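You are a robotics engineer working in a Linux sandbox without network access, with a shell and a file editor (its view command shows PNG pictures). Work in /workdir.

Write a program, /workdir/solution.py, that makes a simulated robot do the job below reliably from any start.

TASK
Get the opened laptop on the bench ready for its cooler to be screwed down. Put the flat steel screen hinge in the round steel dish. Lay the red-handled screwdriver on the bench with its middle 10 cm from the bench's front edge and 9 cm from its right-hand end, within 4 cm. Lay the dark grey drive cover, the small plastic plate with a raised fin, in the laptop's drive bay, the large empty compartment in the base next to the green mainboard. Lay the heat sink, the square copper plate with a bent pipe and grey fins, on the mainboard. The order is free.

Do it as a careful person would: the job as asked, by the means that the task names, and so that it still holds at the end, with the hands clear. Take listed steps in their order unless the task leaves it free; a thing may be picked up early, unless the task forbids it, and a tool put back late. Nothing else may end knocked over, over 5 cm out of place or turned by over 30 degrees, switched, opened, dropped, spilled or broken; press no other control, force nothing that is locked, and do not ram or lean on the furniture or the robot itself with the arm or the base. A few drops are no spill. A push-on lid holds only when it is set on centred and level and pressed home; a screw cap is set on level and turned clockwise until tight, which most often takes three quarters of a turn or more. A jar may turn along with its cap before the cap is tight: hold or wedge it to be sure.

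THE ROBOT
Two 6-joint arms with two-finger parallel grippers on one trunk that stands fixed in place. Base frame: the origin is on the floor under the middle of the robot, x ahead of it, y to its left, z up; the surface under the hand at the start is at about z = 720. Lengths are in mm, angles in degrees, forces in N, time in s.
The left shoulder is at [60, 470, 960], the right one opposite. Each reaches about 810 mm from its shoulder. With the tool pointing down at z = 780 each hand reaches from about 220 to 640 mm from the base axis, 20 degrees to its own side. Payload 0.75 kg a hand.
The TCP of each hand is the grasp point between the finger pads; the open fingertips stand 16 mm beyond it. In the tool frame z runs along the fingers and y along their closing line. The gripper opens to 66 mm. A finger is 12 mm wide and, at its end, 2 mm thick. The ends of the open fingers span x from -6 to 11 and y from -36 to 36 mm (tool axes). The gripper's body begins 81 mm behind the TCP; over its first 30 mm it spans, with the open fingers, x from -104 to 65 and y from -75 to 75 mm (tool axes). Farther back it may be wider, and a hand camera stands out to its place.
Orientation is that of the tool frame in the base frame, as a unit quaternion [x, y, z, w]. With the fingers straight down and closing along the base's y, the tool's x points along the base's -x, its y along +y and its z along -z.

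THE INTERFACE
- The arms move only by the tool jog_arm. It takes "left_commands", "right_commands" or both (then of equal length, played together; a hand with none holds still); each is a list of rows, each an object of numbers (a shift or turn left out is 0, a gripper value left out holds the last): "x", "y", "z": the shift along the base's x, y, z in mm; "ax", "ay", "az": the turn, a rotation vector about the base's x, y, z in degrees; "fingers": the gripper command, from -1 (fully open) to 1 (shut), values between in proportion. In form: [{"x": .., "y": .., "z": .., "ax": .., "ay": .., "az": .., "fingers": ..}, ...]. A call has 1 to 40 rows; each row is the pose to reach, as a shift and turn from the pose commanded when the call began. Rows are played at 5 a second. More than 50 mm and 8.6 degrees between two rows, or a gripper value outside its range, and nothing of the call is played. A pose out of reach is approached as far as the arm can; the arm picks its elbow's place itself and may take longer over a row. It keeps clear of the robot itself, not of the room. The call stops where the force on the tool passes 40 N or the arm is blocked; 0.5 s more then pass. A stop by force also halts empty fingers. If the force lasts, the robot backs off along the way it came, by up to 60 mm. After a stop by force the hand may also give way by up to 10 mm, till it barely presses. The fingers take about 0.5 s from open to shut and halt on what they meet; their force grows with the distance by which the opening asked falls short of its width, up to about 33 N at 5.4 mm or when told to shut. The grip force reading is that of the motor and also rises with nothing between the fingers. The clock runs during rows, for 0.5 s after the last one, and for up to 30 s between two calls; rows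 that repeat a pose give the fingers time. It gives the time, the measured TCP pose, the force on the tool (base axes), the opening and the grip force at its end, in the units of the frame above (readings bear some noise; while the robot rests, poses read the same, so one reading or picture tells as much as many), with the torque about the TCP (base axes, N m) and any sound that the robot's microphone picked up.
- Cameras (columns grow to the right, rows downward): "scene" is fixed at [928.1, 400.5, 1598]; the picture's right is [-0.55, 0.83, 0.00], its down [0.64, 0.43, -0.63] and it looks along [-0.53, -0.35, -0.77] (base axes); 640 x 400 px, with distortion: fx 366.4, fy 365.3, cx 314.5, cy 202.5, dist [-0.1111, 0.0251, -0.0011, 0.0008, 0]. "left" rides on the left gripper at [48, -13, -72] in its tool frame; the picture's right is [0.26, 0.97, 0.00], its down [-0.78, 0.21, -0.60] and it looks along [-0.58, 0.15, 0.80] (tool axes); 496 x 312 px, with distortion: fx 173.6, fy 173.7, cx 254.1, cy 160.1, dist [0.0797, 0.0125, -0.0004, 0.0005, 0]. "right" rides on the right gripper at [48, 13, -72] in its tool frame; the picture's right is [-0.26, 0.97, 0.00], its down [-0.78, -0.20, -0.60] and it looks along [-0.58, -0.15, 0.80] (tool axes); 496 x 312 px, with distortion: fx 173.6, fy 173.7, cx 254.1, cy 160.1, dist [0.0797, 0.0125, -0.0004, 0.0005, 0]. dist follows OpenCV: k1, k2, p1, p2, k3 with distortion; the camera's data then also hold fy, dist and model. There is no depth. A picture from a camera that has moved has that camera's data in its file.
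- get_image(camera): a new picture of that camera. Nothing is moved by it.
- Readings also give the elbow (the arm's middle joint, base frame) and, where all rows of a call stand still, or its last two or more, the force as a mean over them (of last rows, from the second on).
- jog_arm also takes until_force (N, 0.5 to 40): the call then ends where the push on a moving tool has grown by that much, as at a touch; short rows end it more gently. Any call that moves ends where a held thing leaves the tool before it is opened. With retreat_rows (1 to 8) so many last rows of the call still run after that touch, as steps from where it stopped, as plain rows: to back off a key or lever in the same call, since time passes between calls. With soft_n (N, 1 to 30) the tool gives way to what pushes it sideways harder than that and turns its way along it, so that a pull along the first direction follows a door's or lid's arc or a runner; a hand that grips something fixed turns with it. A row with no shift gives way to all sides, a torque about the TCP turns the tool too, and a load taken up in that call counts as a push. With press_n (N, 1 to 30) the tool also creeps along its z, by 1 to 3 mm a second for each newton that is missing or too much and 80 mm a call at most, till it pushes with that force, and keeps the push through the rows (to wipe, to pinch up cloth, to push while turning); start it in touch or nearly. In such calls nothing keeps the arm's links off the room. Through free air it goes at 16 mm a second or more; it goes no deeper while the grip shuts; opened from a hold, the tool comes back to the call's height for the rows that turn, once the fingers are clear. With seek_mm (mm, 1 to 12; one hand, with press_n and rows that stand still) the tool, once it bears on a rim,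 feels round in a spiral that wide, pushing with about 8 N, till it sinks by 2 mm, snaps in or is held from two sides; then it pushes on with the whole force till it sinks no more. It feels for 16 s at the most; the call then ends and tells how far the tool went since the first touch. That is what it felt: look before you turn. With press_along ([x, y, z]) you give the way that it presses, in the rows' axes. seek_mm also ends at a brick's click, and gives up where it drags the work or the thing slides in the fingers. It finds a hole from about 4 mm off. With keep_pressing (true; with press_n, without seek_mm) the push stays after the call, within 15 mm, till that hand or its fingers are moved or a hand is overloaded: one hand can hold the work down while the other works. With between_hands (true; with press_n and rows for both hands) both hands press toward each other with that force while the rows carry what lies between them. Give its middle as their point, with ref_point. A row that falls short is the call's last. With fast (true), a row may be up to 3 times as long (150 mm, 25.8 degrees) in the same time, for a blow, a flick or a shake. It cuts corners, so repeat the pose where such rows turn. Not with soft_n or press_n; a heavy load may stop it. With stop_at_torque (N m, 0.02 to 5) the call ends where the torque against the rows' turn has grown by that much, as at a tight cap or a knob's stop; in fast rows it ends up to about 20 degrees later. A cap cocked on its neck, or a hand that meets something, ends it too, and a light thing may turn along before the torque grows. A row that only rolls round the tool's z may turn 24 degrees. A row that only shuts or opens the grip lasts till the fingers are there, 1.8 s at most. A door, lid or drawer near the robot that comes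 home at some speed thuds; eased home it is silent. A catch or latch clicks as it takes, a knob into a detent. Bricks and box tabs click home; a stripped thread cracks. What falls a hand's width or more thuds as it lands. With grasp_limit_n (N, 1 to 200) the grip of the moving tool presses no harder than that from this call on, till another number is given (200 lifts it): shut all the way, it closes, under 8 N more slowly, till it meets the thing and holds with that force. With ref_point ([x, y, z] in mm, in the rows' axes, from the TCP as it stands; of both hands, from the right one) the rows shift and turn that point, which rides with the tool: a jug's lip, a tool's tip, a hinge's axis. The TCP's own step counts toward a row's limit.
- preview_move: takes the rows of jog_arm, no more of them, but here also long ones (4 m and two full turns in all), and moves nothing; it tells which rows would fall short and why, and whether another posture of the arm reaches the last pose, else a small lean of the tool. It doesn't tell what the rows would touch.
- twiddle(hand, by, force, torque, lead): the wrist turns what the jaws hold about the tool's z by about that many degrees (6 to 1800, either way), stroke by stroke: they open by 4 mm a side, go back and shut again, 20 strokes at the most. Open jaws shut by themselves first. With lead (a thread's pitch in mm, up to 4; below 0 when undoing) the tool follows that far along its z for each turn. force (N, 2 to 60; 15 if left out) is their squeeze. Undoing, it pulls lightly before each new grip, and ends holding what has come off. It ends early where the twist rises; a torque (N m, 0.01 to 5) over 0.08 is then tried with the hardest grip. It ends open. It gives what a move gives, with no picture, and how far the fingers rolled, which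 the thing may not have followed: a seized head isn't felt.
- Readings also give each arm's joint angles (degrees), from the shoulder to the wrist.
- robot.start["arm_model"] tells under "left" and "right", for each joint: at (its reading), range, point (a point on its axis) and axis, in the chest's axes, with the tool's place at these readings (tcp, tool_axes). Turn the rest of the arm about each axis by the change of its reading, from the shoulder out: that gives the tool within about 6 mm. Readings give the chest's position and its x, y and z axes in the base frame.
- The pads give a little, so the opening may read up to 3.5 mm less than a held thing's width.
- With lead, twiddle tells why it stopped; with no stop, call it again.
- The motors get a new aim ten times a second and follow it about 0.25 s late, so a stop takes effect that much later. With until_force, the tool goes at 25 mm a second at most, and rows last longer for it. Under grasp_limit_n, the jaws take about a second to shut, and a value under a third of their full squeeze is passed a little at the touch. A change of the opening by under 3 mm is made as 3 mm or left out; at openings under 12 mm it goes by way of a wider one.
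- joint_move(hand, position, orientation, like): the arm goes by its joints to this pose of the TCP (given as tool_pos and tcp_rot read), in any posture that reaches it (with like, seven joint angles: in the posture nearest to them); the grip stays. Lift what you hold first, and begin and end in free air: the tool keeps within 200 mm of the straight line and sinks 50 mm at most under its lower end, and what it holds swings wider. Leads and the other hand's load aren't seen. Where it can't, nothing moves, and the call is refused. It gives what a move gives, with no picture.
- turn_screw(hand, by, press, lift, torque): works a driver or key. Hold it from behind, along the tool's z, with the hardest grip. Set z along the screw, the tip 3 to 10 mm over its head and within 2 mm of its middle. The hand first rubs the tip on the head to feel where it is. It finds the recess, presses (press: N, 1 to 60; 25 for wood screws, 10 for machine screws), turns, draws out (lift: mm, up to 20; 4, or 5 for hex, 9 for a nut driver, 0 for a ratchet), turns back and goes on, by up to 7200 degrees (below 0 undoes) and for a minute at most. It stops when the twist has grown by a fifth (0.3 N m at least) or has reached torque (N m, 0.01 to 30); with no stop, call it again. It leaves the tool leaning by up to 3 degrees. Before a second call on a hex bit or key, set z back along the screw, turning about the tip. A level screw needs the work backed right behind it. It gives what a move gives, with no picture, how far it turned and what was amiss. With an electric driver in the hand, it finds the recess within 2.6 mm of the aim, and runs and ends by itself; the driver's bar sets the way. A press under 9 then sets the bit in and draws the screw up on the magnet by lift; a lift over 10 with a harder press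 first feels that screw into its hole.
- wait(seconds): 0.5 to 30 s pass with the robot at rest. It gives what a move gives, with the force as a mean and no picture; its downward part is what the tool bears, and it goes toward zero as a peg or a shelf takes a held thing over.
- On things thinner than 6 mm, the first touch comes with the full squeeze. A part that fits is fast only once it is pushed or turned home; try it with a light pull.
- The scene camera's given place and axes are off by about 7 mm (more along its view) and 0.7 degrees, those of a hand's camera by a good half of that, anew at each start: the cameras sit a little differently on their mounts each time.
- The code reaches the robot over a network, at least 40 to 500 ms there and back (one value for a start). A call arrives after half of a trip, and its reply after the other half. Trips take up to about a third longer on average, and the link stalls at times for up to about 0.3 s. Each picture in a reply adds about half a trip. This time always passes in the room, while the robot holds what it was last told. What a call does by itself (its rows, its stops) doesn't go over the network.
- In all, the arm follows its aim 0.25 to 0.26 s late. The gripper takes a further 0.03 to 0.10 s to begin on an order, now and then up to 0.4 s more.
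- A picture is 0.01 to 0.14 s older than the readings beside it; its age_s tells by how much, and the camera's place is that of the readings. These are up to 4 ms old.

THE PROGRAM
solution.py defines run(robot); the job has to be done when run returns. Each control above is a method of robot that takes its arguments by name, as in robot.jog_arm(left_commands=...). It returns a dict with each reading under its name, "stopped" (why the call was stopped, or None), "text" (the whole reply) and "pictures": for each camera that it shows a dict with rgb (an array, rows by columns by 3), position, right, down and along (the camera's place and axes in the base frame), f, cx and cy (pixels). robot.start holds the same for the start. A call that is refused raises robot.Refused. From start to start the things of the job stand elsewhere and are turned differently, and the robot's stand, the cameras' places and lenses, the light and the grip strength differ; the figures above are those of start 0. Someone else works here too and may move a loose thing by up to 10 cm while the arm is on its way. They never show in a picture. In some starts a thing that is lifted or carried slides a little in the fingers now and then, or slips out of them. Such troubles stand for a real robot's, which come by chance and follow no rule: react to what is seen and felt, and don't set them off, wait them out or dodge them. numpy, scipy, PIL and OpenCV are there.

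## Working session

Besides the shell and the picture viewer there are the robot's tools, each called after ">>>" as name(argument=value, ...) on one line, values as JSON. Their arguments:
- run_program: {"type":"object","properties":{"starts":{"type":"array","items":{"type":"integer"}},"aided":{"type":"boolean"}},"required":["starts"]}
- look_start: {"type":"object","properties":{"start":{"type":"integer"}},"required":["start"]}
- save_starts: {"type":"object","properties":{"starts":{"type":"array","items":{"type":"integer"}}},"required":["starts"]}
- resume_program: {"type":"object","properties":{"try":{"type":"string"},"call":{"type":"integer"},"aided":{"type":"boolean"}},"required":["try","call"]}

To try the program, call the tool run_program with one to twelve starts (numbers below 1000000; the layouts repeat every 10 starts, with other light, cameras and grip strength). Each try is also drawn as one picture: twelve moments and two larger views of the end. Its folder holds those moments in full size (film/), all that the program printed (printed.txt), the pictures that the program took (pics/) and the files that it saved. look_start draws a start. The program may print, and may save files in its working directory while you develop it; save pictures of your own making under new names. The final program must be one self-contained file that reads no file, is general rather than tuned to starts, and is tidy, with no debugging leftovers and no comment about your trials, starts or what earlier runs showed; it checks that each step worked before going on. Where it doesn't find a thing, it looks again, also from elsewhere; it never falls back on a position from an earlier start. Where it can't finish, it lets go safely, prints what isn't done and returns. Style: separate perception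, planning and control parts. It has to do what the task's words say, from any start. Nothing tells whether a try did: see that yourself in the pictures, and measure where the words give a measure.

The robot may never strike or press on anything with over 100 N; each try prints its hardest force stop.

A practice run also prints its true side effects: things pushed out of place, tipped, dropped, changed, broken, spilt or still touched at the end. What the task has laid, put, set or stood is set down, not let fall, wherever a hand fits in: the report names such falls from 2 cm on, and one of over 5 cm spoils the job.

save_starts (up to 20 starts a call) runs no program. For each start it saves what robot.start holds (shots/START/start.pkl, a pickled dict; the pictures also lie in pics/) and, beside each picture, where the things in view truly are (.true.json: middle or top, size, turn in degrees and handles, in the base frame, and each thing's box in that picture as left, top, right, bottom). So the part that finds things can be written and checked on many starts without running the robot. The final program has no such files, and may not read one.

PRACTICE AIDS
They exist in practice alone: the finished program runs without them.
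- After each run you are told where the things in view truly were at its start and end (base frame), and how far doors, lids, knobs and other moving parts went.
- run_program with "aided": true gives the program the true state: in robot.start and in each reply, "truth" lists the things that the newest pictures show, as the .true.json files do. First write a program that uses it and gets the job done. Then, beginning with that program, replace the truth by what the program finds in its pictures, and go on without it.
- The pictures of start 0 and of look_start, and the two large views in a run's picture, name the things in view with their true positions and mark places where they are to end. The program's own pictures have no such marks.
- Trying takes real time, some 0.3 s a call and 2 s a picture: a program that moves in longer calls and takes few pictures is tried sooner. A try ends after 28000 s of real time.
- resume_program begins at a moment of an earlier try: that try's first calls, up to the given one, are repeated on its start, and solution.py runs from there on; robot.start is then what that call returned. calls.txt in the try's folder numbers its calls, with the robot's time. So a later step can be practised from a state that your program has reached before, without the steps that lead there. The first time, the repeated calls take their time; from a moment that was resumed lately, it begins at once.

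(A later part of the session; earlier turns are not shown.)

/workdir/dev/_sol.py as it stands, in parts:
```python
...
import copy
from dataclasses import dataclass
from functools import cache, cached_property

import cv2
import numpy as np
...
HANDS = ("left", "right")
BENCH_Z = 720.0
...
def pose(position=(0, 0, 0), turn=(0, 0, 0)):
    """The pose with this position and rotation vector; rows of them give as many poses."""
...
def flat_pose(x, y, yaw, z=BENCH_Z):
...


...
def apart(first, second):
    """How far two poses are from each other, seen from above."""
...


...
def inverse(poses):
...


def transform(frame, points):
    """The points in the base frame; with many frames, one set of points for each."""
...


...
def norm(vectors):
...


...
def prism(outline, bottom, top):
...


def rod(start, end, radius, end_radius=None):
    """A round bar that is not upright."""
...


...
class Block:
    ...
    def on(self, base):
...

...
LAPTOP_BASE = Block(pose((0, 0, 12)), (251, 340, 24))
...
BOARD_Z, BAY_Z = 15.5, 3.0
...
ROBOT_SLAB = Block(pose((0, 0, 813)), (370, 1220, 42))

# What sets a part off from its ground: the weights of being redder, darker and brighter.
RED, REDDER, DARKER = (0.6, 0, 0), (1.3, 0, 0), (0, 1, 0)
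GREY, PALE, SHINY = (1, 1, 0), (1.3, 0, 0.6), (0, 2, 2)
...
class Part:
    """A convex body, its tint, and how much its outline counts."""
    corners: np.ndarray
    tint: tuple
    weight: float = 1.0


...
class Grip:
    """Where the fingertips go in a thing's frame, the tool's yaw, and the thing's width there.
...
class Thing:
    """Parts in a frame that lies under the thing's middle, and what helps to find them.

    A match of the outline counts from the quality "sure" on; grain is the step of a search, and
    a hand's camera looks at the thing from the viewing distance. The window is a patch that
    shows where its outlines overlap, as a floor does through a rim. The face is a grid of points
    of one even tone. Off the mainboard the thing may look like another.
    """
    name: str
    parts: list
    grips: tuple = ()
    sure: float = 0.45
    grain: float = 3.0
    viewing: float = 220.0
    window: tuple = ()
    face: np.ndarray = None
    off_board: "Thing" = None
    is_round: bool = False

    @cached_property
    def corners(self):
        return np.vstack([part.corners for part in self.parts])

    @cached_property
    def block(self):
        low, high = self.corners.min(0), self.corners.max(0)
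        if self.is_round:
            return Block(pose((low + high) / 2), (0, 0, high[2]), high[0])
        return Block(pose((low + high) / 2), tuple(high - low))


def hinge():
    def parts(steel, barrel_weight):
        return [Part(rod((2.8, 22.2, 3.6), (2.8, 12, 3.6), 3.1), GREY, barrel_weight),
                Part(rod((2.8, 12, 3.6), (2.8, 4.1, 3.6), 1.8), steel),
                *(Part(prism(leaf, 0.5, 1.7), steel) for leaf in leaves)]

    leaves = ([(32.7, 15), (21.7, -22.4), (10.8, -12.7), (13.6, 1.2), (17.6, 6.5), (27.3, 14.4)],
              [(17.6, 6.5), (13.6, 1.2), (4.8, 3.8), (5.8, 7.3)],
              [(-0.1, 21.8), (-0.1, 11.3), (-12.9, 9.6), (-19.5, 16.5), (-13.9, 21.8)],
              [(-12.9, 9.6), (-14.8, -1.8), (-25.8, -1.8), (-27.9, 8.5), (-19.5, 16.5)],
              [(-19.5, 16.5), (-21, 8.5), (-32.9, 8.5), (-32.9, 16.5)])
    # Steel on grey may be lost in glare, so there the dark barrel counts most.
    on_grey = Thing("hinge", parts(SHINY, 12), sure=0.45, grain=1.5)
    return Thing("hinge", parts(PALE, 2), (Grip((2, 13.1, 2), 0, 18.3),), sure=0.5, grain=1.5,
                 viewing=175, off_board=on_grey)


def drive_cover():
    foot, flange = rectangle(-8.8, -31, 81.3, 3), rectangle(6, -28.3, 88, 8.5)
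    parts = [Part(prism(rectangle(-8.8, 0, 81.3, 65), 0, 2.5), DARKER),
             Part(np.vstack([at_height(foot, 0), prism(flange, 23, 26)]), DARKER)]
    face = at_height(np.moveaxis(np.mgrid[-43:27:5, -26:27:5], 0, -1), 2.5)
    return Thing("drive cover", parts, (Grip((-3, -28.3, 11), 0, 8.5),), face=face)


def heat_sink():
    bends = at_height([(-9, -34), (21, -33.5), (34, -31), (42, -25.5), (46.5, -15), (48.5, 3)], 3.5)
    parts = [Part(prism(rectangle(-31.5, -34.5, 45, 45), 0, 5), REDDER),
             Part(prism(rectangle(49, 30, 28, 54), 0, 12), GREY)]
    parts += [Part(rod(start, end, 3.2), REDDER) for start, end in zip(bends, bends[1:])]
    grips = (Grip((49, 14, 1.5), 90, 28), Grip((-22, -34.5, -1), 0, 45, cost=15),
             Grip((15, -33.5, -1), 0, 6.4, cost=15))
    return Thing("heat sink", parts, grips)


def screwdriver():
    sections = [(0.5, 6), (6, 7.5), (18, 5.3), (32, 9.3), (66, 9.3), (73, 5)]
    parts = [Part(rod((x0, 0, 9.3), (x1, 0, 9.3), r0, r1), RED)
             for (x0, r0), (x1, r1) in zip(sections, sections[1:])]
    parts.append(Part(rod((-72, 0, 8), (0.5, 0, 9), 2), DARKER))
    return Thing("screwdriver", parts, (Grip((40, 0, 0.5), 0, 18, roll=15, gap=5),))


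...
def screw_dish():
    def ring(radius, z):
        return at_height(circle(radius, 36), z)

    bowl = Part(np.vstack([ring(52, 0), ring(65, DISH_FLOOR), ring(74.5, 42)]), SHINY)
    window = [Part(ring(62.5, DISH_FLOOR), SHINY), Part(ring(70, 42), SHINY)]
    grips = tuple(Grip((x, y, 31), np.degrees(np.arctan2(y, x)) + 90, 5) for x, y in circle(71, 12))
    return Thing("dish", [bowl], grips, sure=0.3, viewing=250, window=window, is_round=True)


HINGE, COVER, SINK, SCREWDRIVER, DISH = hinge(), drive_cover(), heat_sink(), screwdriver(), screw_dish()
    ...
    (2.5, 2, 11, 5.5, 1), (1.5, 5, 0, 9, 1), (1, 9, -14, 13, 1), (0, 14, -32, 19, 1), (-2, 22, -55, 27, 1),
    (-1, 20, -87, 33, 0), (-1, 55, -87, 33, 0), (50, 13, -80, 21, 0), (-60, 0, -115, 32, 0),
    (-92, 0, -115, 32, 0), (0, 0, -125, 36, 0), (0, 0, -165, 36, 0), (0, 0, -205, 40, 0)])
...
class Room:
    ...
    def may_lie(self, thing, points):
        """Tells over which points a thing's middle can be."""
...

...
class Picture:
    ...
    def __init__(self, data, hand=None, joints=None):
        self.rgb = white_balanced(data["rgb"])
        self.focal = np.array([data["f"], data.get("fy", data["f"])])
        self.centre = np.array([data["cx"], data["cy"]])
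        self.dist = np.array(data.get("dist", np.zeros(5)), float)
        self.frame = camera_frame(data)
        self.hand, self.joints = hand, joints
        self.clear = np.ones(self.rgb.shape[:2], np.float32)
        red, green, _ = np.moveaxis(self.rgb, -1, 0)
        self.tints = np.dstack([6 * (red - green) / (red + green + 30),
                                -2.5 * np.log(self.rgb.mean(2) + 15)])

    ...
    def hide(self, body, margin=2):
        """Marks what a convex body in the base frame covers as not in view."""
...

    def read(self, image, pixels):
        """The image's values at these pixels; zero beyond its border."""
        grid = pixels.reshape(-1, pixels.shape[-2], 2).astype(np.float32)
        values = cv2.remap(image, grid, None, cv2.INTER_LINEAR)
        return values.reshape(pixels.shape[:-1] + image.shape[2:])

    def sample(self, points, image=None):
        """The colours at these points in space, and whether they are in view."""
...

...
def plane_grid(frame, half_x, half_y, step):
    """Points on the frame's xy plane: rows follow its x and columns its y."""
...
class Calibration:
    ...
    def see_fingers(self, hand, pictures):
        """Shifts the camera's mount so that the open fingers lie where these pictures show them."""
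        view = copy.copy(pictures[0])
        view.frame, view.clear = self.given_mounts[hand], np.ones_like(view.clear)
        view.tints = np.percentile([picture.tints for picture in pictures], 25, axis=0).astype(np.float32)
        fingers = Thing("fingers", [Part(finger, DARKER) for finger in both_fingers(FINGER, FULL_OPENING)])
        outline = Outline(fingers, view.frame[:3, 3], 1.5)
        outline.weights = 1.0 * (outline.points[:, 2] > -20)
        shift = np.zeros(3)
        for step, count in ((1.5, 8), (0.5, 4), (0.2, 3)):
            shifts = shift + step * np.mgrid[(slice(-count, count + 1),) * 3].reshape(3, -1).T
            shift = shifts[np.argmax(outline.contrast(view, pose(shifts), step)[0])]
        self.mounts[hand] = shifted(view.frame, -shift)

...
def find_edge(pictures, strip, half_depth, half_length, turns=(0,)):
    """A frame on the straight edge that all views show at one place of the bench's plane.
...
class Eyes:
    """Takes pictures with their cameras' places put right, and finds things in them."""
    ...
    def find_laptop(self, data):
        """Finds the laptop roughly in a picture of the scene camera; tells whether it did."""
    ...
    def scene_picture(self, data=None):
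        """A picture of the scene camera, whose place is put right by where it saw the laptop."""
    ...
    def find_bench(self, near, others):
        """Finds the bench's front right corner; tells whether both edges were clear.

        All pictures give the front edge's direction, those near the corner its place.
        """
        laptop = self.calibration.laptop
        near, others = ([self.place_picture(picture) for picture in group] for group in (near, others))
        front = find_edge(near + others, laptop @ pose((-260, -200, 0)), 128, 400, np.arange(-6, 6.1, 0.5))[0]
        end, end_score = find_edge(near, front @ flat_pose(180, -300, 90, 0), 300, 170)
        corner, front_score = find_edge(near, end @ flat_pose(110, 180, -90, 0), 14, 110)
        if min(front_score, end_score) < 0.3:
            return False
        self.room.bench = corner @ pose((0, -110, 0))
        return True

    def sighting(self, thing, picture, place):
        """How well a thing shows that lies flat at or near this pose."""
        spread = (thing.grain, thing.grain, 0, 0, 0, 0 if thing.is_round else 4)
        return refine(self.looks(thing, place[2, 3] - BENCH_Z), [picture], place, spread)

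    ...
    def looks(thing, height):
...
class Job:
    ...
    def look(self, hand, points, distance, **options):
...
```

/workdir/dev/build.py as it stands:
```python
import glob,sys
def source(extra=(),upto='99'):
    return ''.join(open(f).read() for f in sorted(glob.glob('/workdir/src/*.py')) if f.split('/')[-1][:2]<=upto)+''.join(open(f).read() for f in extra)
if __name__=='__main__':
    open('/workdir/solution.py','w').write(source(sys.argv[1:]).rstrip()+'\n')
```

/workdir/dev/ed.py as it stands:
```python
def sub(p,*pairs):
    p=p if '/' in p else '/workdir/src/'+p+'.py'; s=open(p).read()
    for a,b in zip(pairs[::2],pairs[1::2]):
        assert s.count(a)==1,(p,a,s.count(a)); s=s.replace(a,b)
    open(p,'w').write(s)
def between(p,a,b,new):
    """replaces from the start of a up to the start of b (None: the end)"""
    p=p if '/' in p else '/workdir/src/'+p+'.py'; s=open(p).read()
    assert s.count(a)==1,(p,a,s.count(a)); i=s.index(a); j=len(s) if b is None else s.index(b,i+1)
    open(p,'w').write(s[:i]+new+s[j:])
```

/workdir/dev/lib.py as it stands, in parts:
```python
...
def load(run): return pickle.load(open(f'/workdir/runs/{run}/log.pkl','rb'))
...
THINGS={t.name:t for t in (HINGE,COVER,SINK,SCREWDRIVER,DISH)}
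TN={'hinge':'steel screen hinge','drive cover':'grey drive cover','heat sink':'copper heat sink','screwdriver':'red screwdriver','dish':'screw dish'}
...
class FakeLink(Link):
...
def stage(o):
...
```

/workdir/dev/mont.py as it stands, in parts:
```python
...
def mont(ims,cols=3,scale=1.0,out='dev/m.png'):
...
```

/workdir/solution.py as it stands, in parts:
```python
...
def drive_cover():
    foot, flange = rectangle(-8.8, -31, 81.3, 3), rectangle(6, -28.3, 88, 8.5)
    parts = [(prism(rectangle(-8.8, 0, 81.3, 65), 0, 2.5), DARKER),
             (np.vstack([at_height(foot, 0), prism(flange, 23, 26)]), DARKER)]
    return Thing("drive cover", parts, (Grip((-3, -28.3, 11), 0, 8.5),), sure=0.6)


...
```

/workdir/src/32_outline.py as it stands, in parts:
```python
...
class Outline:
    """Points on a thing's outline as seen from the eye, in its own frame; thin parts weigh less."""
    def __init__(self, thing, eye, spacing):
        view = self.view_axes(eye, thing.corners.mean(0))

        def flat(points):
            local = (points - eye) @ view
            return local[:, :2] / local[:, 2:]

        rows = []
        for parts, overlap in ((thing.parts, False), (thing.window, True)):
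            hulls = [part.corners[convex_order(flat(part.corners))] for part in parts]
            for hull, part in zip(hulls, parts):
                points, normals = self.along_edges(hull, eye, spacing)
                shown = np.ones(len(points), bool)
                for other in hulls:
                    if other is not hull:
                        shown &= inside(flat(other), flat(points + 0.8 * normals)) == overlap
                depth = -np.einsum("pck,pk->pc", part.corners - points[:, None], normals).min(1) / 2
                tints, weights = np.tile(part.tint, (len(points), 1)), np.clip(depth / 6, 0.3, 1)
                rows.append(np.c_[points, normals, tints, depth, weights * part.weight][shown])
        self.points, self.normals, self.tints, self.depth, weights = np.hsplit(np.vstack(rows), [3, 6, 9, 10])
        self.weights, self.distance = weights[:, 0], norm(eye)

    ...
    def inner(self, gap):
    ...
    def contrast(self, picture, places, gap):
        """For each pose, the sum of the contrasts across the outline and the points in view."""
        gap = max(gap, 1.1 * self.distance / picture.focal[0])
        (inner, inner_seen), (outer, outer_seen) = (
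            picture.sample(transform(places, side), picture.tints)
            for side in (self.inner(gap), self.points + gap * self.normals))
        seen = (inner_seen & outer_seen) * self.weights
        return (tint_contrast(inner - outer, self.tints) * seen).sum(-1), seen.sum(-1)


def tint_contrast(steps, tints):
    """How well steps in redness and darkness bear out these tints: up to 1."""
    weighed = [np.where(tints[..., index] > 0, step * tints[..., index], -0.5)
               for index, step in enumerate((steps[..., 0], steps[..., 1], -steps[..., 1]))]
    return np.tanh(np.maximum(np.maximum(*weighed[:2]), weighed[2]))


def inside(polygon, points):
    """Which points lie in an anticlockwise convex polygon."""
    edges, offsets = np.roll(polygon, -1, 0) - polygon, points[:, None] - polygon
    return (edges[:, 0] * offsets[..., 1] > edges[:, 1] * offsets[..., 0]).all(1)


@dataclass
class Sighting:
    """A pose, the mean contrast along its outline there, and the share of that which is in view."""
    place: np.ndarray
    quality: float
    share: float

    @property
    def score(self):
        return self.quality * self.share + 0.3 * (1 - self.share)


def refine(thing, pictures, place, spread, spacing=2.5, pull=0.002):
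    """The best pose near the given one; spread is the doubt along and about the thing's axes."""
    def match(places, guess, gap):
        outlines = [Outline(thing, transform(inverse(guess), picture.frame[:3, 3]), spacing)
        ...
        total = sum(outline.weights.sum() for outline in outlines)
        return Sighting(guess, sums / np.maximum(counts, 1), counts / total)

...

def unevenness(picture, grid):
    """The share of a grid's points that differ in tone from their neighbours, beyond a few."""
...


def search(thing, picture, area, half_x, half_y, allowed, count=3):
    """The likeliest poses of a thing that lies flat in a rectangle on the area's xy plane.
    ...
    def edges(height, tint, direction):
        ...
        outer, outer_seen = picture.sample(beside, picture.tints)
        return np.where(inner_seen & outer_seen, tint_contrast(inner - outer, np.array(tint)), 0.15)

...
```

View /workdir/dev/m.png

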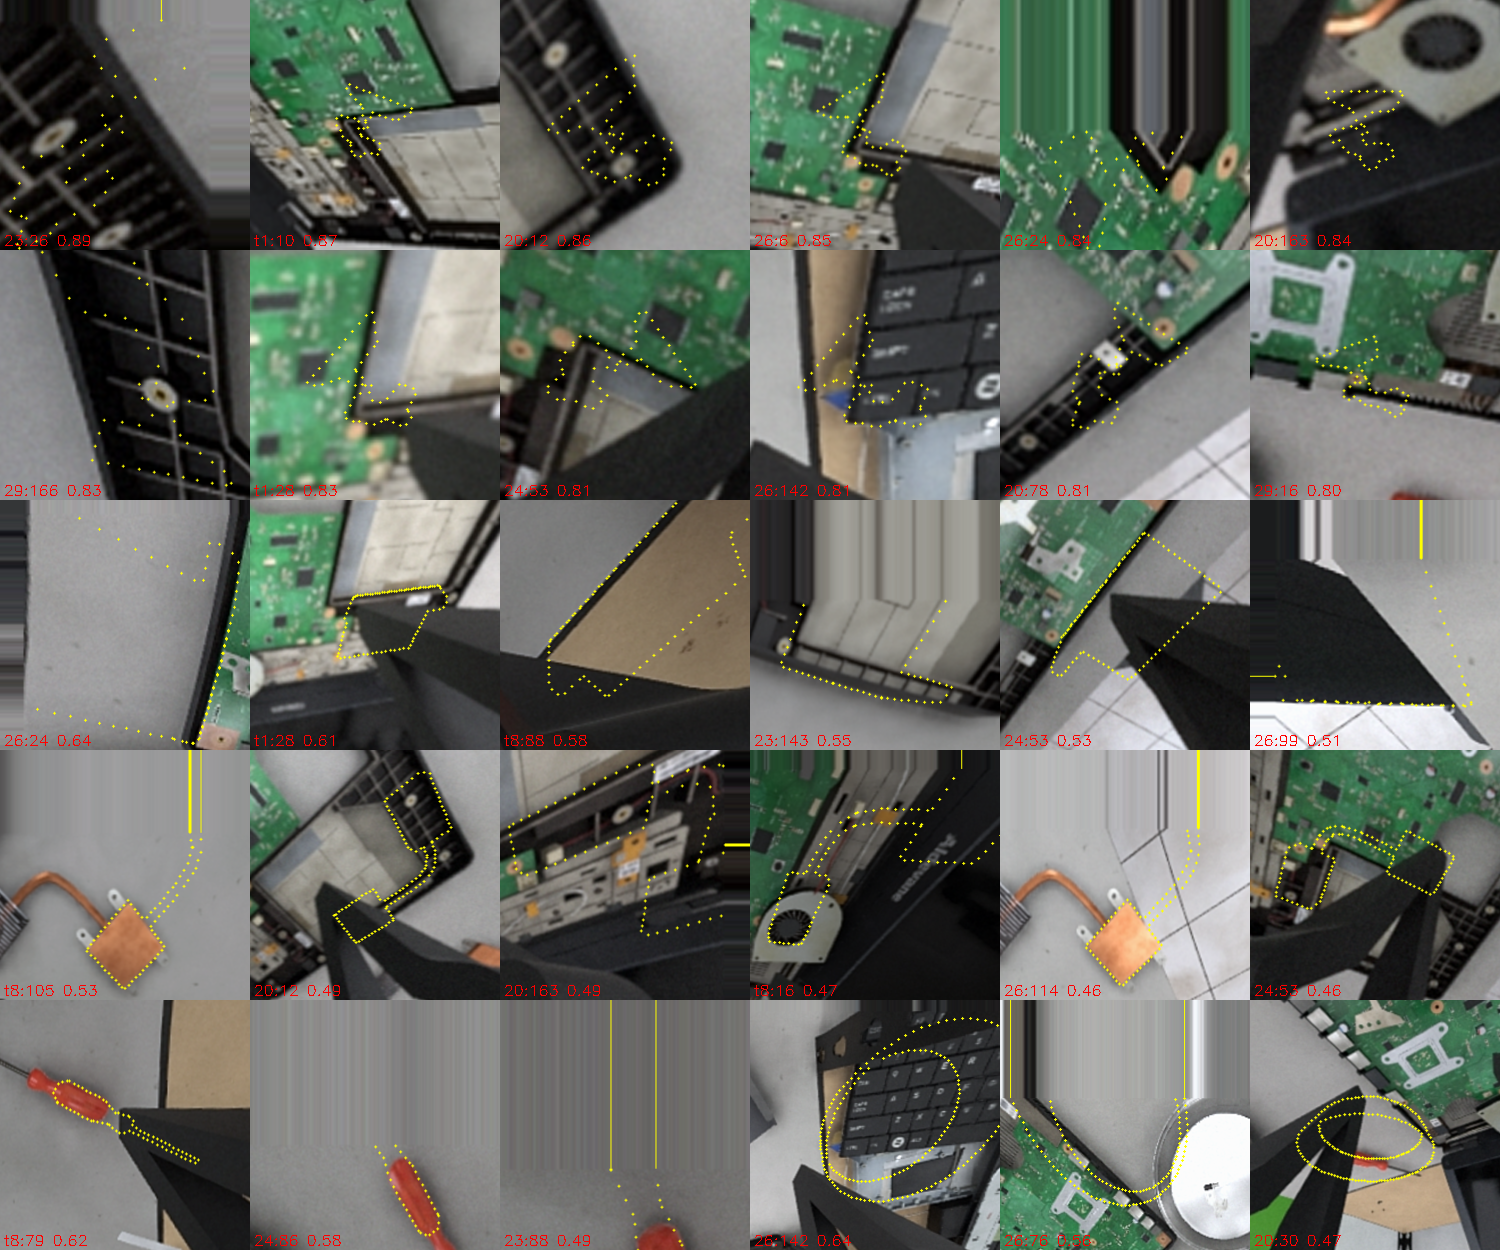

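```bash
cd /workdir/dev; cat > t82.py <<'E'
from lib import *
S=pickle.load(open('set.pkl','rb')); D={}
for k,o in enumerate(S):
    E,p=stage(o); rgb=p.rgb; casts=(rgb+1)/(rgb+1).mean(2,keepdims=True); lv=rgb.mean(2)
    ref=np.percentile(lv[(p.clear>0)],75)
    D.setdefault(('ref',o['run'][-2:]),[]).append([ref,0])
    for n,_ in o['asked']:
        th=THINGS[n]; t=E.room.places.get(th)
        if t is None: continue
        s=E.sighting(th,p,t)
        for j,part in enumerate(list(th.parts)+list(th.window)):
            ol=Outline(Thing('',[part]),transform(inverse(s.place),p.frame[:3,3]),2.5)
            v,seen=p.sample(transform(s.place,ol.inner(2.0)),p.tints); c,_=p.sample(transform(s.place,ol.inner(2.0)))
            key=(n,min(j,2) if n!='screwdriver' else j//5)
            D.setdefault(key,[]).extend(np.c_[v[seen,0],c[seen].mean(-1)/ref].tolist())
for k,v in D.items():
    v=np.array(v); print(k,np.percentile(v[:,0],[1,5,25,50,75,95,99]),np.percentile(v[:,1],[1,5,25,50,75,95,99]) if k[0]!='ref' else '')
E
python3 t82.py
```

```text
('ref', 't1') [130.5  164.67 182.33 223.73 235.26 244.69 246.4 ] 
('dish', 0) [-0.08 -0.06 -0.03 -0.01  0.    0.03  0.05] [0.45 0.57 0.73 0.81 0.9  1.14 1.31]
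('dish', 1) [-0.15 -0.09 -0.05 -0.03 -0.01  0.    0.01] [0.7  0.9  1.1  1.32 1.44 1.56 1.62]
('dish', 2) [-0.07 -0.04 -0.02  0.    0.02  0.05  0.08] [0.43 0.49 0.59 0.66 0.74 0.92 1.02]
('hinge', 0) [-0.3  -0.09  0.02  0.1   0.2   0.33  0.38] [0.14 0.17 0.22 0.3  0.45 0.71 0.85]
('hinge', 1) [-0.41 -0.17 -0.04 -0.01  0.    0.03  0.06] [0.53 0.62 0.84 0.99 1.09 1.2  1.27]
('hinge', 2) [-0.32 -0.15 -0.04 -0.    0.06  0.12  0.15] [0.58 0.68 0.88 1.08 1.38 1.56 1.65]
('screwdriver', 0) [1.28 1.56 1.97 2.19 2.35 2.57 2.7 ] [0.51 0.54 0.59 0.62 0.67 0.8  0.96]
('screwdriver', 1) [-0.04 -0.    0.04  0.07  0.13  0.83  2.25] [0.21 0.35 0.42 0.46 0.53 0.64 0.74]
('heat sink', 0) [-0.01  0.06  0.43  0.85  1.02  1.2   1.27] [0.4  0.47 0.77 0.94 1.14 1.46 1.59]
('heat sink', 1) [-0.63 -0.34 -0.06  0.    0.05  0.2   0.59] [0.13 0.23 0.39 0.49 0.62 0.78 0.89]
('heat sink', 2) [0.03 0.21 0.7  0.95 1.09 1.2  1.28] [0.34 0.45 0.6  0.69 0.82 1.13 1.25]
('drive cover', 0) [-0.13 -0.08 -0.05 -0.02 -0.    0.03  0.05] [0.26 0.32 0.41 0.45 0.5  0.59 0.63]
('drive cover', 1) [-0.1  -0.06 -0.03 -0.01  0.01  0.03  0.05] [0.24 0.33 0.48 0.51 0.56 0.62 0.67]
('ref', 't8') [117.61 125.48 139.03 147.35 155.56 161.48 165.3 ] 
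('ref', '20') [143.19 147.35 157.1  162.71 168.97 179.02 185.49] 
('ref', '23') [118.4  137.   143.95 155.7  162.47 173.9  175.48] 
('ref', '24') [120.41 131.56 147.38 155.07 159.11 166.87 178.32] 
('ref', '26') [144.6  159.94 172.92 181.75 187.67 195.91 208.87] 
('ref', '29') [111.26 119.4  136.08 155.15 166.98 173.03 183.33] 
```

```bash
cd /workdir/dev; python3 - <<'E'
from ed import *
between('21_things','# What sets a part off','@dataclass\nclass Part','''class Tint(NamedTuple):
    """What sets a part off from its ground, and the limits of its own redness and darkness."""
    redder: float = 0.0
    darker: float = 0.0
    brighter: float = 0.0
    least_red: float = -9.0
    lightest: float = -9.0
    darkest: float = 9.0


RED, COPPER = Tint(redder=0.7, least_red=0.5), Tint(2, 0, 0.7, least_red=-0.1, darkest=2)
DARK, GREY, PLASTIC = Tint(darker=1), Tint(1, 1.5, lightest=0.3), Tint(darker=1.3, lightest=0.6, darkest=3)
STEEL_ON_GREEN, STEEL = Tint(1.3, 0, 0.6, -0.6, darkest=1.5), Tint(0, 2, 2, -0.4, darkest=2)


''')
sub('21_things','    tint: tuple\n','    tint: Tint\n','parts(SHINY, 12)','parts(STEEL, 12)','parts(PALE, 2)','parts(STEEL_ON_GREEN, 2)',
'0, 2.5), DARKER)','0, 2.5), PLASTIC)','23, 26)]), DARKER)','23, 26)]), PLASTIC)','0, 5), REDDER)','0, 5), COPPER)','3.2), REDDER)','3.2), COPPER)','2), DARKER))','2), DARK))',
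'42)]), SHINY)','42)]), STEEL)','DISH_FLOOR), SHINY), Part(ring(70, 42), SHINY)','DISH_FLOOR), STEEL), Part(ring(70, 42), STEEL)')
sub('00_head','from functools import cache, cached_property\n','from functools import cache, cached_property\nfrom typing import NamedTuple\n')
sub('33_calib','Part(finger, DARKER)','Part(finger, DARK)')
sub('30_picture','''        self.tints = np.dstack([6 * (red - green) / (red + green + 30),
                                -2.5 * np.log(self.rgb.mean(2) + 15)])''','''        light = np.log(self.rgb.mean(2) + 15)
        redness, darkness = 6 * (red - green) / (red + green + 30), 2.5 * (np.percentile(light, 80) - light)
        self.tints = np.dstack([redness, darkness]).astype(np.float32)''')
sub('32_outline','[3, 6, 9, 10]','[3, 6, 12, 13]','tint_contrast(inner - outer, self.tints)','tint_contrast(inner, outer, self.tints.T)','tint_contrast(inner - outer, np.array(tint))','tint_contrast(inner, outer, tint)')
between('32_outline','def tint_contrast','def inside','''def tint_contrast(inner, outer, tint):
    """How well redness and darkness on both sides of an outline bear out a tint: up to 1."""
    tint, (redness, darkness), (redder, darker) = Tint(*tint), inner.T, (inner - outer).T
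    steps = [np.where(weight > 0, weight * step.T, -0.5)
             for weight, step in zip(tint, (redder, darker, -darker))]
    within = (redness.T > tint.least_red) & (darkness.T > tint.lightest) & (darkness.T < tint.darkest)
    return np.where(within, np.tanh(np.maximum(np.maximum(*steps[:2]), steps[2])), np.float32(-0.2))


''')
between('32_outline','    tint, (redness, darkness), (redder','\n\ndef inside','''    tint, redness, darkness = Tint(*tint), inner[..., 0], inner[..., 1]
    redder, darker = redness - outer[..., 0], darkness - outer[..., 1]
    steps = [np.where(weight > 0, np.float32(weight) * step, -0.5)
             for weight, step in zip(tint, (redder, darker, -darker))]
    within = (redness > tint.least_red) & (darkness > tint.lightest) & (darkness < tint.darkest)
    return np.where(within, np.tanh(np.maximum(np.maximum(*steps[:2]), steps[2])), -0.2)
''')
E
for t in hinge dish "drive cover" "heat sink" screwdriver; do python3 t80.py "$t" neg; done
```

```text
hinge board 16 low: t1:73=0.59/1.0 24:53=0.64/1.0 24:55=0.65/1.0 29:53=0.69/1.0 23:53=0.69/1.0 median 0.72/1.0
hinge dish 28 low: t1:100=0.44/1.0 t1:96=0.44/1.0 t1:94=0.46/1.0 23:82=0.53/1.0 23:75=0.54/1.0 median 0.60/1.0
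 near-wrong: t1:96=0.43/1.0vs0.44/1.0 20:101=0.51/1.0vs0.55/1.0 29:92=0.49/1.0vs0.54/1.0 29:90=0.51/1.0vs0.56/1.0
 wrong: 23:26=0.80/0.8@bench 20:12=0.76/0.8@bench 20:163=0.76/0.9@bench 23:75=0.76/0.8@bench t1:10=0.76/0.8@bench t1:28=0.75/0.7@bench 23:8=0.74/1.0@bench t8:16=0.73/1.0@bench 95s
dish bench 30 low: t1:42=0.62/0.8 t1:102=0.69/0.9 20:53=0.74/0.8 29:98=0.74/0.9 23:109=0.74/0.9 median 0.78/0.8
 near-wrong: 20:121=0.45/0.4vs0.83/0.4 t1:83=0.31/0.6vs0.87/0.5 24:109=0.48/0.8vs0.77/0.9 t8:56=0.28/0.6vs0.93/0.5
 wrong: 20:30=0.41/0.6@bench 23:109=0.37/0.6@bench 24:84=0.36/0.6@bench 26:42=0.34/0.6@bench 20:49=0.34/0.7@bench 20:49=0.34/0.7@bench t1:94=0.34/0.7@bench t8:42=0.33/0.8@bench 21s
drive cover bay 6 low: 20:198=0.53/1.0 t8:151=0.66/1.0 23:164=0.67/1.0 24:158=0.74/1.0 29:176=0.78/1.0 median 0.74/1.0
drive cover bench 16 low: t1:153=0.62/0.9 26:144=0.76/1.0 26:142=0.76/1.0 26:146=0.76/1.0 26:140=0.77/1.0 median 0.81/0.9
 near-wrong: 20:198=0.60/0.9vs0.53/1.0 24:158=0.69/0.9vs0.74/1.0 t1:172=0.75/0.9vs0.81/1.0 29:176=0.72/0.9vs0.78/1.0
 wrong: 23:143=0.57/0.6@board t8:88=0.52/0.8@bench t1:28=0.35/0.8@bay 23:8=0.33/0.8@board 26:76=0.32/0.9@board 26:24=0.29/0.9@board 20:12=0.29/0.9@bay 24:53=0.29/0.6@bench 27s
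heat sink bench 16 low: 20:139=0.63/0.7 20:152=0.64/0.6 29:128=0.65/0.6 20:150=0.71/1.0 24:114=0.71/1.0 median 0.73/0.7
heat sink board 7 low: 20:174=0.62/1.0 26:138=0.63/1.0 23:141=0.69/1.0 29:151=0.70/1.0 t8:128=0.71/0.8 median 0.70/1.0
 near-wrong: 20:174=0.24/1.0vs0.62/1.0 t1:130=0.16/0.8vs0.73/0.7
 wrong: t8:105=0.65/0.6@bench 20:12=0.60/0.7@bay 26:114=0.59/0.6@bench 24:134=0.56/0.8@board 20:163=0.56/0.6@board 23:109=0.53/0.6@bench t1:149=0.53/0.8@board 26:6=0.51/0.6@board 58s
screwdriver bench 21 low: t1:125=0.64/1.0 t1:106=0.66/0.8 23:88=0.69/1.0 29:122=0.71/1.0 24:88=0.72/1.0 median 0.75/0.9
 near-wrong: 24:111=0.33/0.9vs0.75/1.0 20:133=0.34/0.9vs0.77/1.0 t8:81=0.09/0.5vs0.77/0.8 23:111=0.23/0.8vs0.76/1.0
 wrong: t8:79=0.62/0.6@bench 24:86=0.59/0.6@bench 29:34=0.50/1.0@bench 23:88=0.49/0.7@bench 20:133=0.47/0.8@bench 23:111=0.45/0.8@bench t1:123=0.44/0.9@bench 20:113=0.44/0.8@bench 45s
```

```bash
cd /workdir/dev; python3 - <<'E'
from ed import *
between('21_things','class Tint','@dataclass\nclass Part','''class Tint(NamedTuple):
    """What sets a part off from its ground, and limits to the redness and darkness of both."""
    redder: float = 0.0
    darker: float = 0.0
    brighter: float = 0.0
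    least_red: float = -9.0
    lightest: float = -9.0
    darkest: float = 9.0
    darkest_ground: float = 9.0


RED, COPPER = Tint(redder=0.7, least_red=0.6), Tint(2, 0, 0.7, least_red=0.25)
DARK, GREY, PLASTIC = Tint(darker=1), Tint(1, 1.5, lightest=0.3), Tint(darker=1.3, lightest=0.2, darkest=3.5)
STEEL, STEEL_ON_GREEN = Tint(0, 2, 2, -0.4, darkest=2), Tint(1.3, 0, 0.6, -0.6, darkest=1.5)
DARK_ON_LIGHT = Tint(darker=1.5, least_red=-0.4, lightest=0.6, darkest_ground=1.3)


''')
sub('21_things','def parts(steel, barrel_weight)','def parts(steel, barrel, weight)','3.1), GREY, barrel_weight)','3.1), barrel, weight)','parts(STEEL, 12), sure=0.45','parts(STEEL._replace(darkest_ground=1.5), DARK_ON_LIGHT, 12), sure=0.4','parts(STEEL_ON_GREEN, 2)','parts(STEEL_ON_GREEN, GREY, 2)')
sub('32_outline','[3, 6, 12, 13]','[3, 6, -2, -1]','''    within = (redness > tint.least_red) & (darkness > tint.lightest) & (darkness < tint.darkest)
''','''    # Glare makes red things pale.
    within = ((redness - np.minimum(darkness, 0) > tint.least_red) & (darkness > tint.lightest)
              & (darkness < tint.darkest) & (outer[..., 1] < tint.darkest_ground))
''')
E
for t in hinge "drive cover" "heat sink" ; do python3 t80.py "$t" neg; done; python3 t81.py hinge 6 45; python3 t81.py "heat sink" 6 90; python3 -c "
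from lib import *
mont(sum([pickle.load(open(f'ims_{n}.pkl','rb')) for n in ('hing','heat')],[]),6,1,'m.png')"
```

```text
hinge board 16 low: t1:73=0.59/1.0 24:53=0.64/1.0 24:55=0.65/1.0 29:53=0.69/1.0 23:53=0.69/1.0 median 0.72/1.0
hinge dish 28 low: 26:80=none t1:94=0.36/1.0 t1:100=0.39/1.0 23:82=0.48/1.0 t1:96=0.48/1.0 median 0.56/1.0
 near-wrong: 26:80=0.52/1.0vsnone t1:100=0.35/1.0vs0.39/1.0 29:92=0.49/1.0vs0.54/1.0 29:90=0.45/1.0vs0.50/1.0
 wrong: 23:152=0.81/0.6@bench t1:28=0.67/0.8@bench 29:166=0.67/0.6@bay 23:44=0.64/0.7@bench t1:10=0.63/0.6@bay t8:34=0.62/1.0@bench t8:16=0.62/0.7@bench 20:163=0.62/0.9@bench 90s
drive cover bay 6 low: t8:151=0.66/1.0 23:164=0.67/1.0 20:198=0.69/1.0 24:158=0.74/1.0 29:176=0.78/1.0 median 0.74/1.0
drive cover bench 16 low: 26:144=0.76/1.0 26:146=0.76/1.0 26:142=0.76/1.0 26:140=0.77/1.0 20:176=0.79/1.0 median 0.83/0.9
 near-wrong: 20:198=0.62/0.9vs0.69/1.0 24:158=0.69/0.9vs0.74/1.0 t1:172=0.75/0.9vs0.81/1.0 29:176=0.72/0.9vs0.78/1.0
 wrong: 23:143=0.58/0.7@bay t1:28=0.57/0.7@board t8:88=0.57/0.8@bench 23:8=0.46/0.7@board 20:12=0.43/0.9@bay 24:53=0.42/0.8@bench 26:6=0.34/0.9@bay 26:42=0.33/0.8@bench 38s
heat sink bench 16 low: 20:139=0.61/0.6 20:152=0.63/0.6 29:128=0.64/0.6 24:114=0.71/1.0 20:150=0.71/1.0 median 0.74/0.7
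heat sink board 7 low: 20:174=0.59/1.0 26:138=0.60/1.0 23:141=0.62/1.0 t1:149=0.69/1.0 t8:128=0.70/0.8 median 0.69/1.0
 near-wrong: 23:141=0.29/0.8vs0.62/1.0 26:138=0.27/0.9vs0.60/1.0 20:174=0.23/1.0vs0.59/1.0 t8:128=0.23/0.8vs0.70/0.8
 wrong: t8:105=0.59/0.6@bench 24:134=0.56/0.8@board 26:114=0.53/0.6@bench t1:149=0.51/0.8@board 20:174=0.49/0.6@board 29:151=0.47/0.8@board t8:128=0.47/0.6@board 20:12=0.47/0.7@bay 77s
```

View /workdir/dev/m.png

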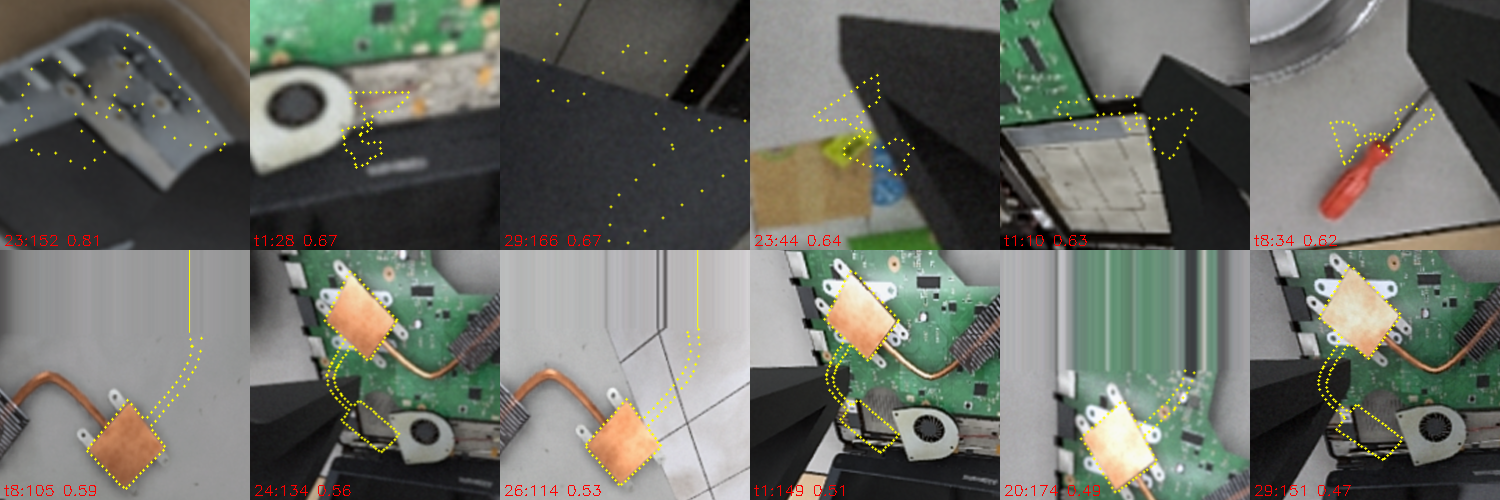

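```bash
cd /workdir/dev; python3 - <<'E'
from ed import *
sub('21_things','''    of one even tone. Off the mainboard the thing may look like another.
''','''    of one even tone. On the laptop and off it, a thing may have several looks.
''','''    off_board: "Thing" = None
''','''    looks_on_laptop: tuple = ()
    looks_off_laptop: tuple = ()
''','''    sure: float = 0.45
''','''    sure: float = 0.52
''','''    @cached_property
    def corners(self):
        return np.vstack([part''','''    def looks(self, height):
        return (self.looks_on_laptop if height in (BOARD_Z, BAY_Z) else self.looks_off_laptop) or (self,)

    @cached_property
    def corners(self):
        return np.vstack([part''','face=face)','sure=0.58, face=face)','sure=0.3, viewing=250','viewing=250')
between('21_things','def hinge():','    leaves = (','''def hinge():
    def either_side_up(steel, barrel, weight, sure):
        parts = [Part(rod((2.8, 22.2, 3.6), (2.8, 12, 3.6), 3.1), barrel, weight),
                 Part(rod((2.8, 12, 3.6), (2.8, 4.1, 3.6), 1.8), steel),
                 *(Part(prism(leaf, 0.5, 1.7), steel) for leaf in leaves)]
        turned = [replace(part, corners=(5.6, 0, 7.2) + part.corners * (-1, 1, -1)) for part in parts]
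        return [Thing("hinge", side, sure=sure, grain=1.5) for side in (parts, turned)]

''')
between('21_things','    # Steel on grey may','\n\ndef drive_cover','''    on_green = either_side_up(STEEL_ON_GREEN, GREY, 2, 0.53)
    # Steel on grey may be lost in glare, so there the dark barrel counts most.
    on_grey = either_side_up(STEEL._replace(darkest_ground=1.5), DARK_ON_LIGHT, 12, 0.42)
    return Thing("hinge", on_green[0].parts, (Grip((2, 13.1, 2), 0, 18.3),), viewing=175,
                 looks_on_laptop=on_green, looks_off_laptop=on_grey)
''')
sub('21_things','''    return Thing("drive cover", parts, (Grip((-3, -28.3, 11), 0, 8.5),), sure''','''    grips = tuple(Grip((x, -28.3, 11), 0, 8.5, cost=cost) for x, cost in ((-3, 0), (-33, 6), (22, 6)))
    return Thing("drive cover", parts, grips, sure''',
'(-1, 20, -87, 33, 0), (-1, 55, -87, 33, 0), (50','(-1, 20, -87, 33, 0), (-14, 55, -90, 23, 0), (12, 55, -90, 23, 0), (50')
sub('00_head','import dataclass\n','import dataclass, replace\n')
sub('32_outline','''    """A pose, the mean contrast along its outline there, and the share of that which is in view."""
''','''    """A pose, the mean contrast along its outline there, and the share of that which is in view."""
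    look: Thing
''','Sighting(guess, sums','Sighting(thing, guess, sums','''(1 - self.share)
''','''(1 - self.share)

    def counts(self, lenience=1.0, least_share=0.6):
        return self.quality > lenience * self.look.sure and self.share > least_share
''')
sub('30_picture','''    def read(self''','''    def without(self, bodies):
        """A copy in which these bodies are hidden, too."""
        picture = copy.copy(self)
        picture.clear = self.clear.copy()
        for body in bodies:
            picture.hide(body)
        return picture

    def read(self''')
sub('21_things','''    @cached_property
    def block(self):''','''    def bodies(self, place):
        return [transform(place, part.corners) for part in self.parts]

    @cached_property
    def block(self):''')
between('35_eyes','    def sighting(',None,'''    def surface_view(self, thing, picture, height):
        """The picture as it counts for a thing at this height: on the bench, only the bench."""
        if height > 0:
            return picture
        others = [body for other, place in self.room.places.items() if other is not thing
                  and (thing, other) != (DISH, HINGE) for body in other.bodies(place)]
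        return picture.without([LAPTOP_BASE.on(self.room.laptop).corners, *others])

    def candidates(self, thing, picture, centre, reach):
        """Sightings of a thing that lies flat on any surface within reach of a point."""
        grid = plane_grid(pose(centre), reach, reach, 5)
        grid = grid[self.room.may_lie(thing, grid)]
        heights, found = self.room.heights(grid, thing), []
        for height in np.unique(heights):
            def allowed(points):
                return self.room.may_lie(thing, points) & (self.room.heights(points, thing) == height)

            low, high = grid[heights == height, :2].min(0), grid[heights == height, :2].max(0)
            area = flat_pose(*(low + high) / 2, 0, BENCH_Z + height)
            view = self.surface_view(thing, picture, height)
            found += [refine_flat(look, view, place) for look in thing.looks(height)
                      for place in search(look, view, area, *(high - low) / 2 + 5, allowed)]
        return found

    def recheck(self, thing, picture):
        """The sighting of a thing at its noted place."""
        place = self.room.places[thing]
        height = self.room.heights(place[:3, 3], thing)
        view = self.surface_view(thing, picture, height)
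        return max((refine_flat(look, view, place) for look in thing.looks(height)), key=lambda seen: seen.score)

    def find(self, thing, picture, centre, reach=130):
        """Notes and returns the place of a thing near a point, or None; its noted place is favoured."""
        noted = [self.recheck(thing, picture)] if thing in self.room.places else []
        found = [replace(seen, quality=seen.quality + 0.05) for seen in noted if seen.counts(0.85, 0.3)]
        if not any(seen.counts(1.3) for seen in found):
            found += [seen for seen in self.candidates(thing, picture, centre, reach) if seen.counts()]
        if not found:
            return None
        self.room.places[thing] = max(found, key=lambda seen: seen.score).place
        return self.room.places[thing]

    def is_gone(self, thing, picture):
        """Tells whether a picture shows a thing's noted place without it."""
        seen = self.recheck(thing, picture)
        return seen.share > 0.35 and not (seen.counts(1, 0) and apart(seen.place, self.room.places[thing]) < 8)

    def guesses(self, thing, picture):
        """Places on the bench where the scene camera may show the thing, the best first."""
        picture = picture.without([LAPTOP_BASE.on(self.room.laptop).corners])
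        found = [seen for y in (-350, 350) for seen in
                 self.candidates(thing, picture, transform(self.room.laptop, (30, y, 0)), 200)]
        return [seen.place for seen in sorted(found, key=lambda seen: -seen.score) if seen.counts(0.75, 0.4)]
''')
sub('32_outline','''def unevenness(''','''def refine_flat(thing, picture, place):
    return refine(thing, [picture], place, (thing.grain, thing.grain, 0, 0, 0, 0 if thing.is_round else 4))


def unevenness(''')
sub('35_eyes','''        front = find_edge(near + others, laptop @ pose((-260, -200, 0)), 128, 400, np.arange(-6, 6.1, 0.5))[0]
        end, end_score = find_edge(near, front @ flat_pose(180, -300, 90, 0), 300, 170)
        corner, front_score = find_edge(near, end @ flat_pose(110, 180, -90, 0), 14, 110)
        if min(front_score, end_score) < 0.3:
            return False
''','''        # The front edge runs somewhere between the robot and the laptop.
        low, high = ROBOT_SLAB.size[0] / 2 - laptop[0, 3], -LAPTOP_BASE.size[0] / 2
        front, front_score = find_edge(near + others, laptop @ pose(((low + high) / 2, -200, 0)),
                                       (high - low) / 2, 400, np.arange(-6, 6.1, 0.5))
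        end, end_score = find_edge(near, front @ flat_pose(180, -300, 90, 0), 300, 170)
        corner = find_edge(near, end @ flat_pose(110, 180, -90, 0), 10, 110)[0]
        if min(front_score, end_score) < 0.38:
            return False
''')
E
sed -i 's/s=E.sighting(th,p,t)/s=E.recheck(th,p)/' t82.py
python3 t75.py 017_start1 018_start2{4,9} | cut -c1-250; python3 t80.py hinge neg
cat > t41.py <<'E'
# scene guesses on all shots
from lib import *
from multiprocessing import Pool
def job(s):
    st=pickle.load(open(f'../shots/{s}/start.pkl','rb')); T={t['name']:t for t in json.load(open(f'../shots/{s}/pics/000_scene.true.json'))['things']}
    L=FakeLink([st]); E=Eyes(L,{h:None for h in HANDS}); E.find_laptop(st['pictures']['scene'])
    E.room.laptop=E.calibration.laptop=flat_pose(*T['opened laptop']['centre'][:2],0); E.room.bench=E.room.laptop@pose((-176,-507,0))
    p=E.scene_picture(st['pictures']['scene']); out=[]
    for th in (DISH,SINK,COVER,SCREWDRIVER):
        g=E.guesses(th,p); t=T.get(TN[th.name])
        if g: E.room.places[th]=g[0]
        out.append(-2 if t is None else -1 if not g else norm(g[0][:2,3]-t['centre'][:2]))
    return [s]+out
with Pool(2) as P: R=np.array(P.map(job,sorted(int(d.split('/')[-1]) for d in glob.glob('../shots/*'))))
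print(R[((R[:,1:]<0)|(R[:,1:]>14)).any(1)].round().astype(int).tolist()); print(np.median(R,0))
E
time python3 t41.py
```

```text
017_start1 0.47@+2/0.27@+52 0.75@+0/0.28@-148 True 0,1,-0.0 |  3.8s
018_start24 0.62@+0/0.23@+192 0.75@+0/0.25@-142 True -0,1,0.0 | 0.62@+0/0.22@+192 0.83@+0/0.21@-142 True -0,-1,0.0 | 0.58@+0/0.62@-128 0.86@+0/0.18@+192 True -2,-1,0.0 |  4.6s
018_start29 0.67@+2/0.23@+154 0.76@+2/0.25@-140 True 1,3,-0.0 | 0.67@+2/0.22@+156 0.86@+2/0.28@+214 True 1,1,-0.0 | 0.62@+2/0.63@-126 0.89@+2/0.21@+214 True 1,1,-0.0 |  4.2s
hinge board 16 low: t1:73=0.59/1.0 24:53=0.64/1.0 24:55=0.65/1.0 29:53=0.69/1.0 23:53=0.69/1.0 median 0.72/1.0
hinge dish 28 low: t1:94=0.36/1.0 t1:100=0.39/1.0 23:82=0.48/1.0 t1:96=0.48/1.0 29:90=0.50/1.0 median 0.56/1.0
 near-wrong: 29:90=0.54/1.0vs0.50/1.0 t1:94=0.37/1.0vs0.36/1.0 t1:96=0.47/1.0vs0.48/1.0 t1:100=0.38/1.0vs0.39/1.0
 wrong: 23:152=0.81/0.6@bench 29:96=0.69/0.6@bench 23:82=0.68/0.7@bench t8:75=0.68/0.7@bench 23:44=0.67/0.7@bench 29:90=0.64/0.7@bench 24:53=0.63/0.6@bench 24:53=0.63/0.6@bench 203s
[[2, 7, 16, 13, 8], [22, 3, 15, 11, 3], [33, 10, 9, 5, 16], [50, 4, 5, 23, 4], [60, 6, 14, 19, 4], [63, 5, 5, 29, 6], [66, 12, 16, 16, 9]]
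[36.5   4.33  5.59  5.3   3.99]
real	5m34.618s
user	10m25.639s
sys	0m1.949s
```

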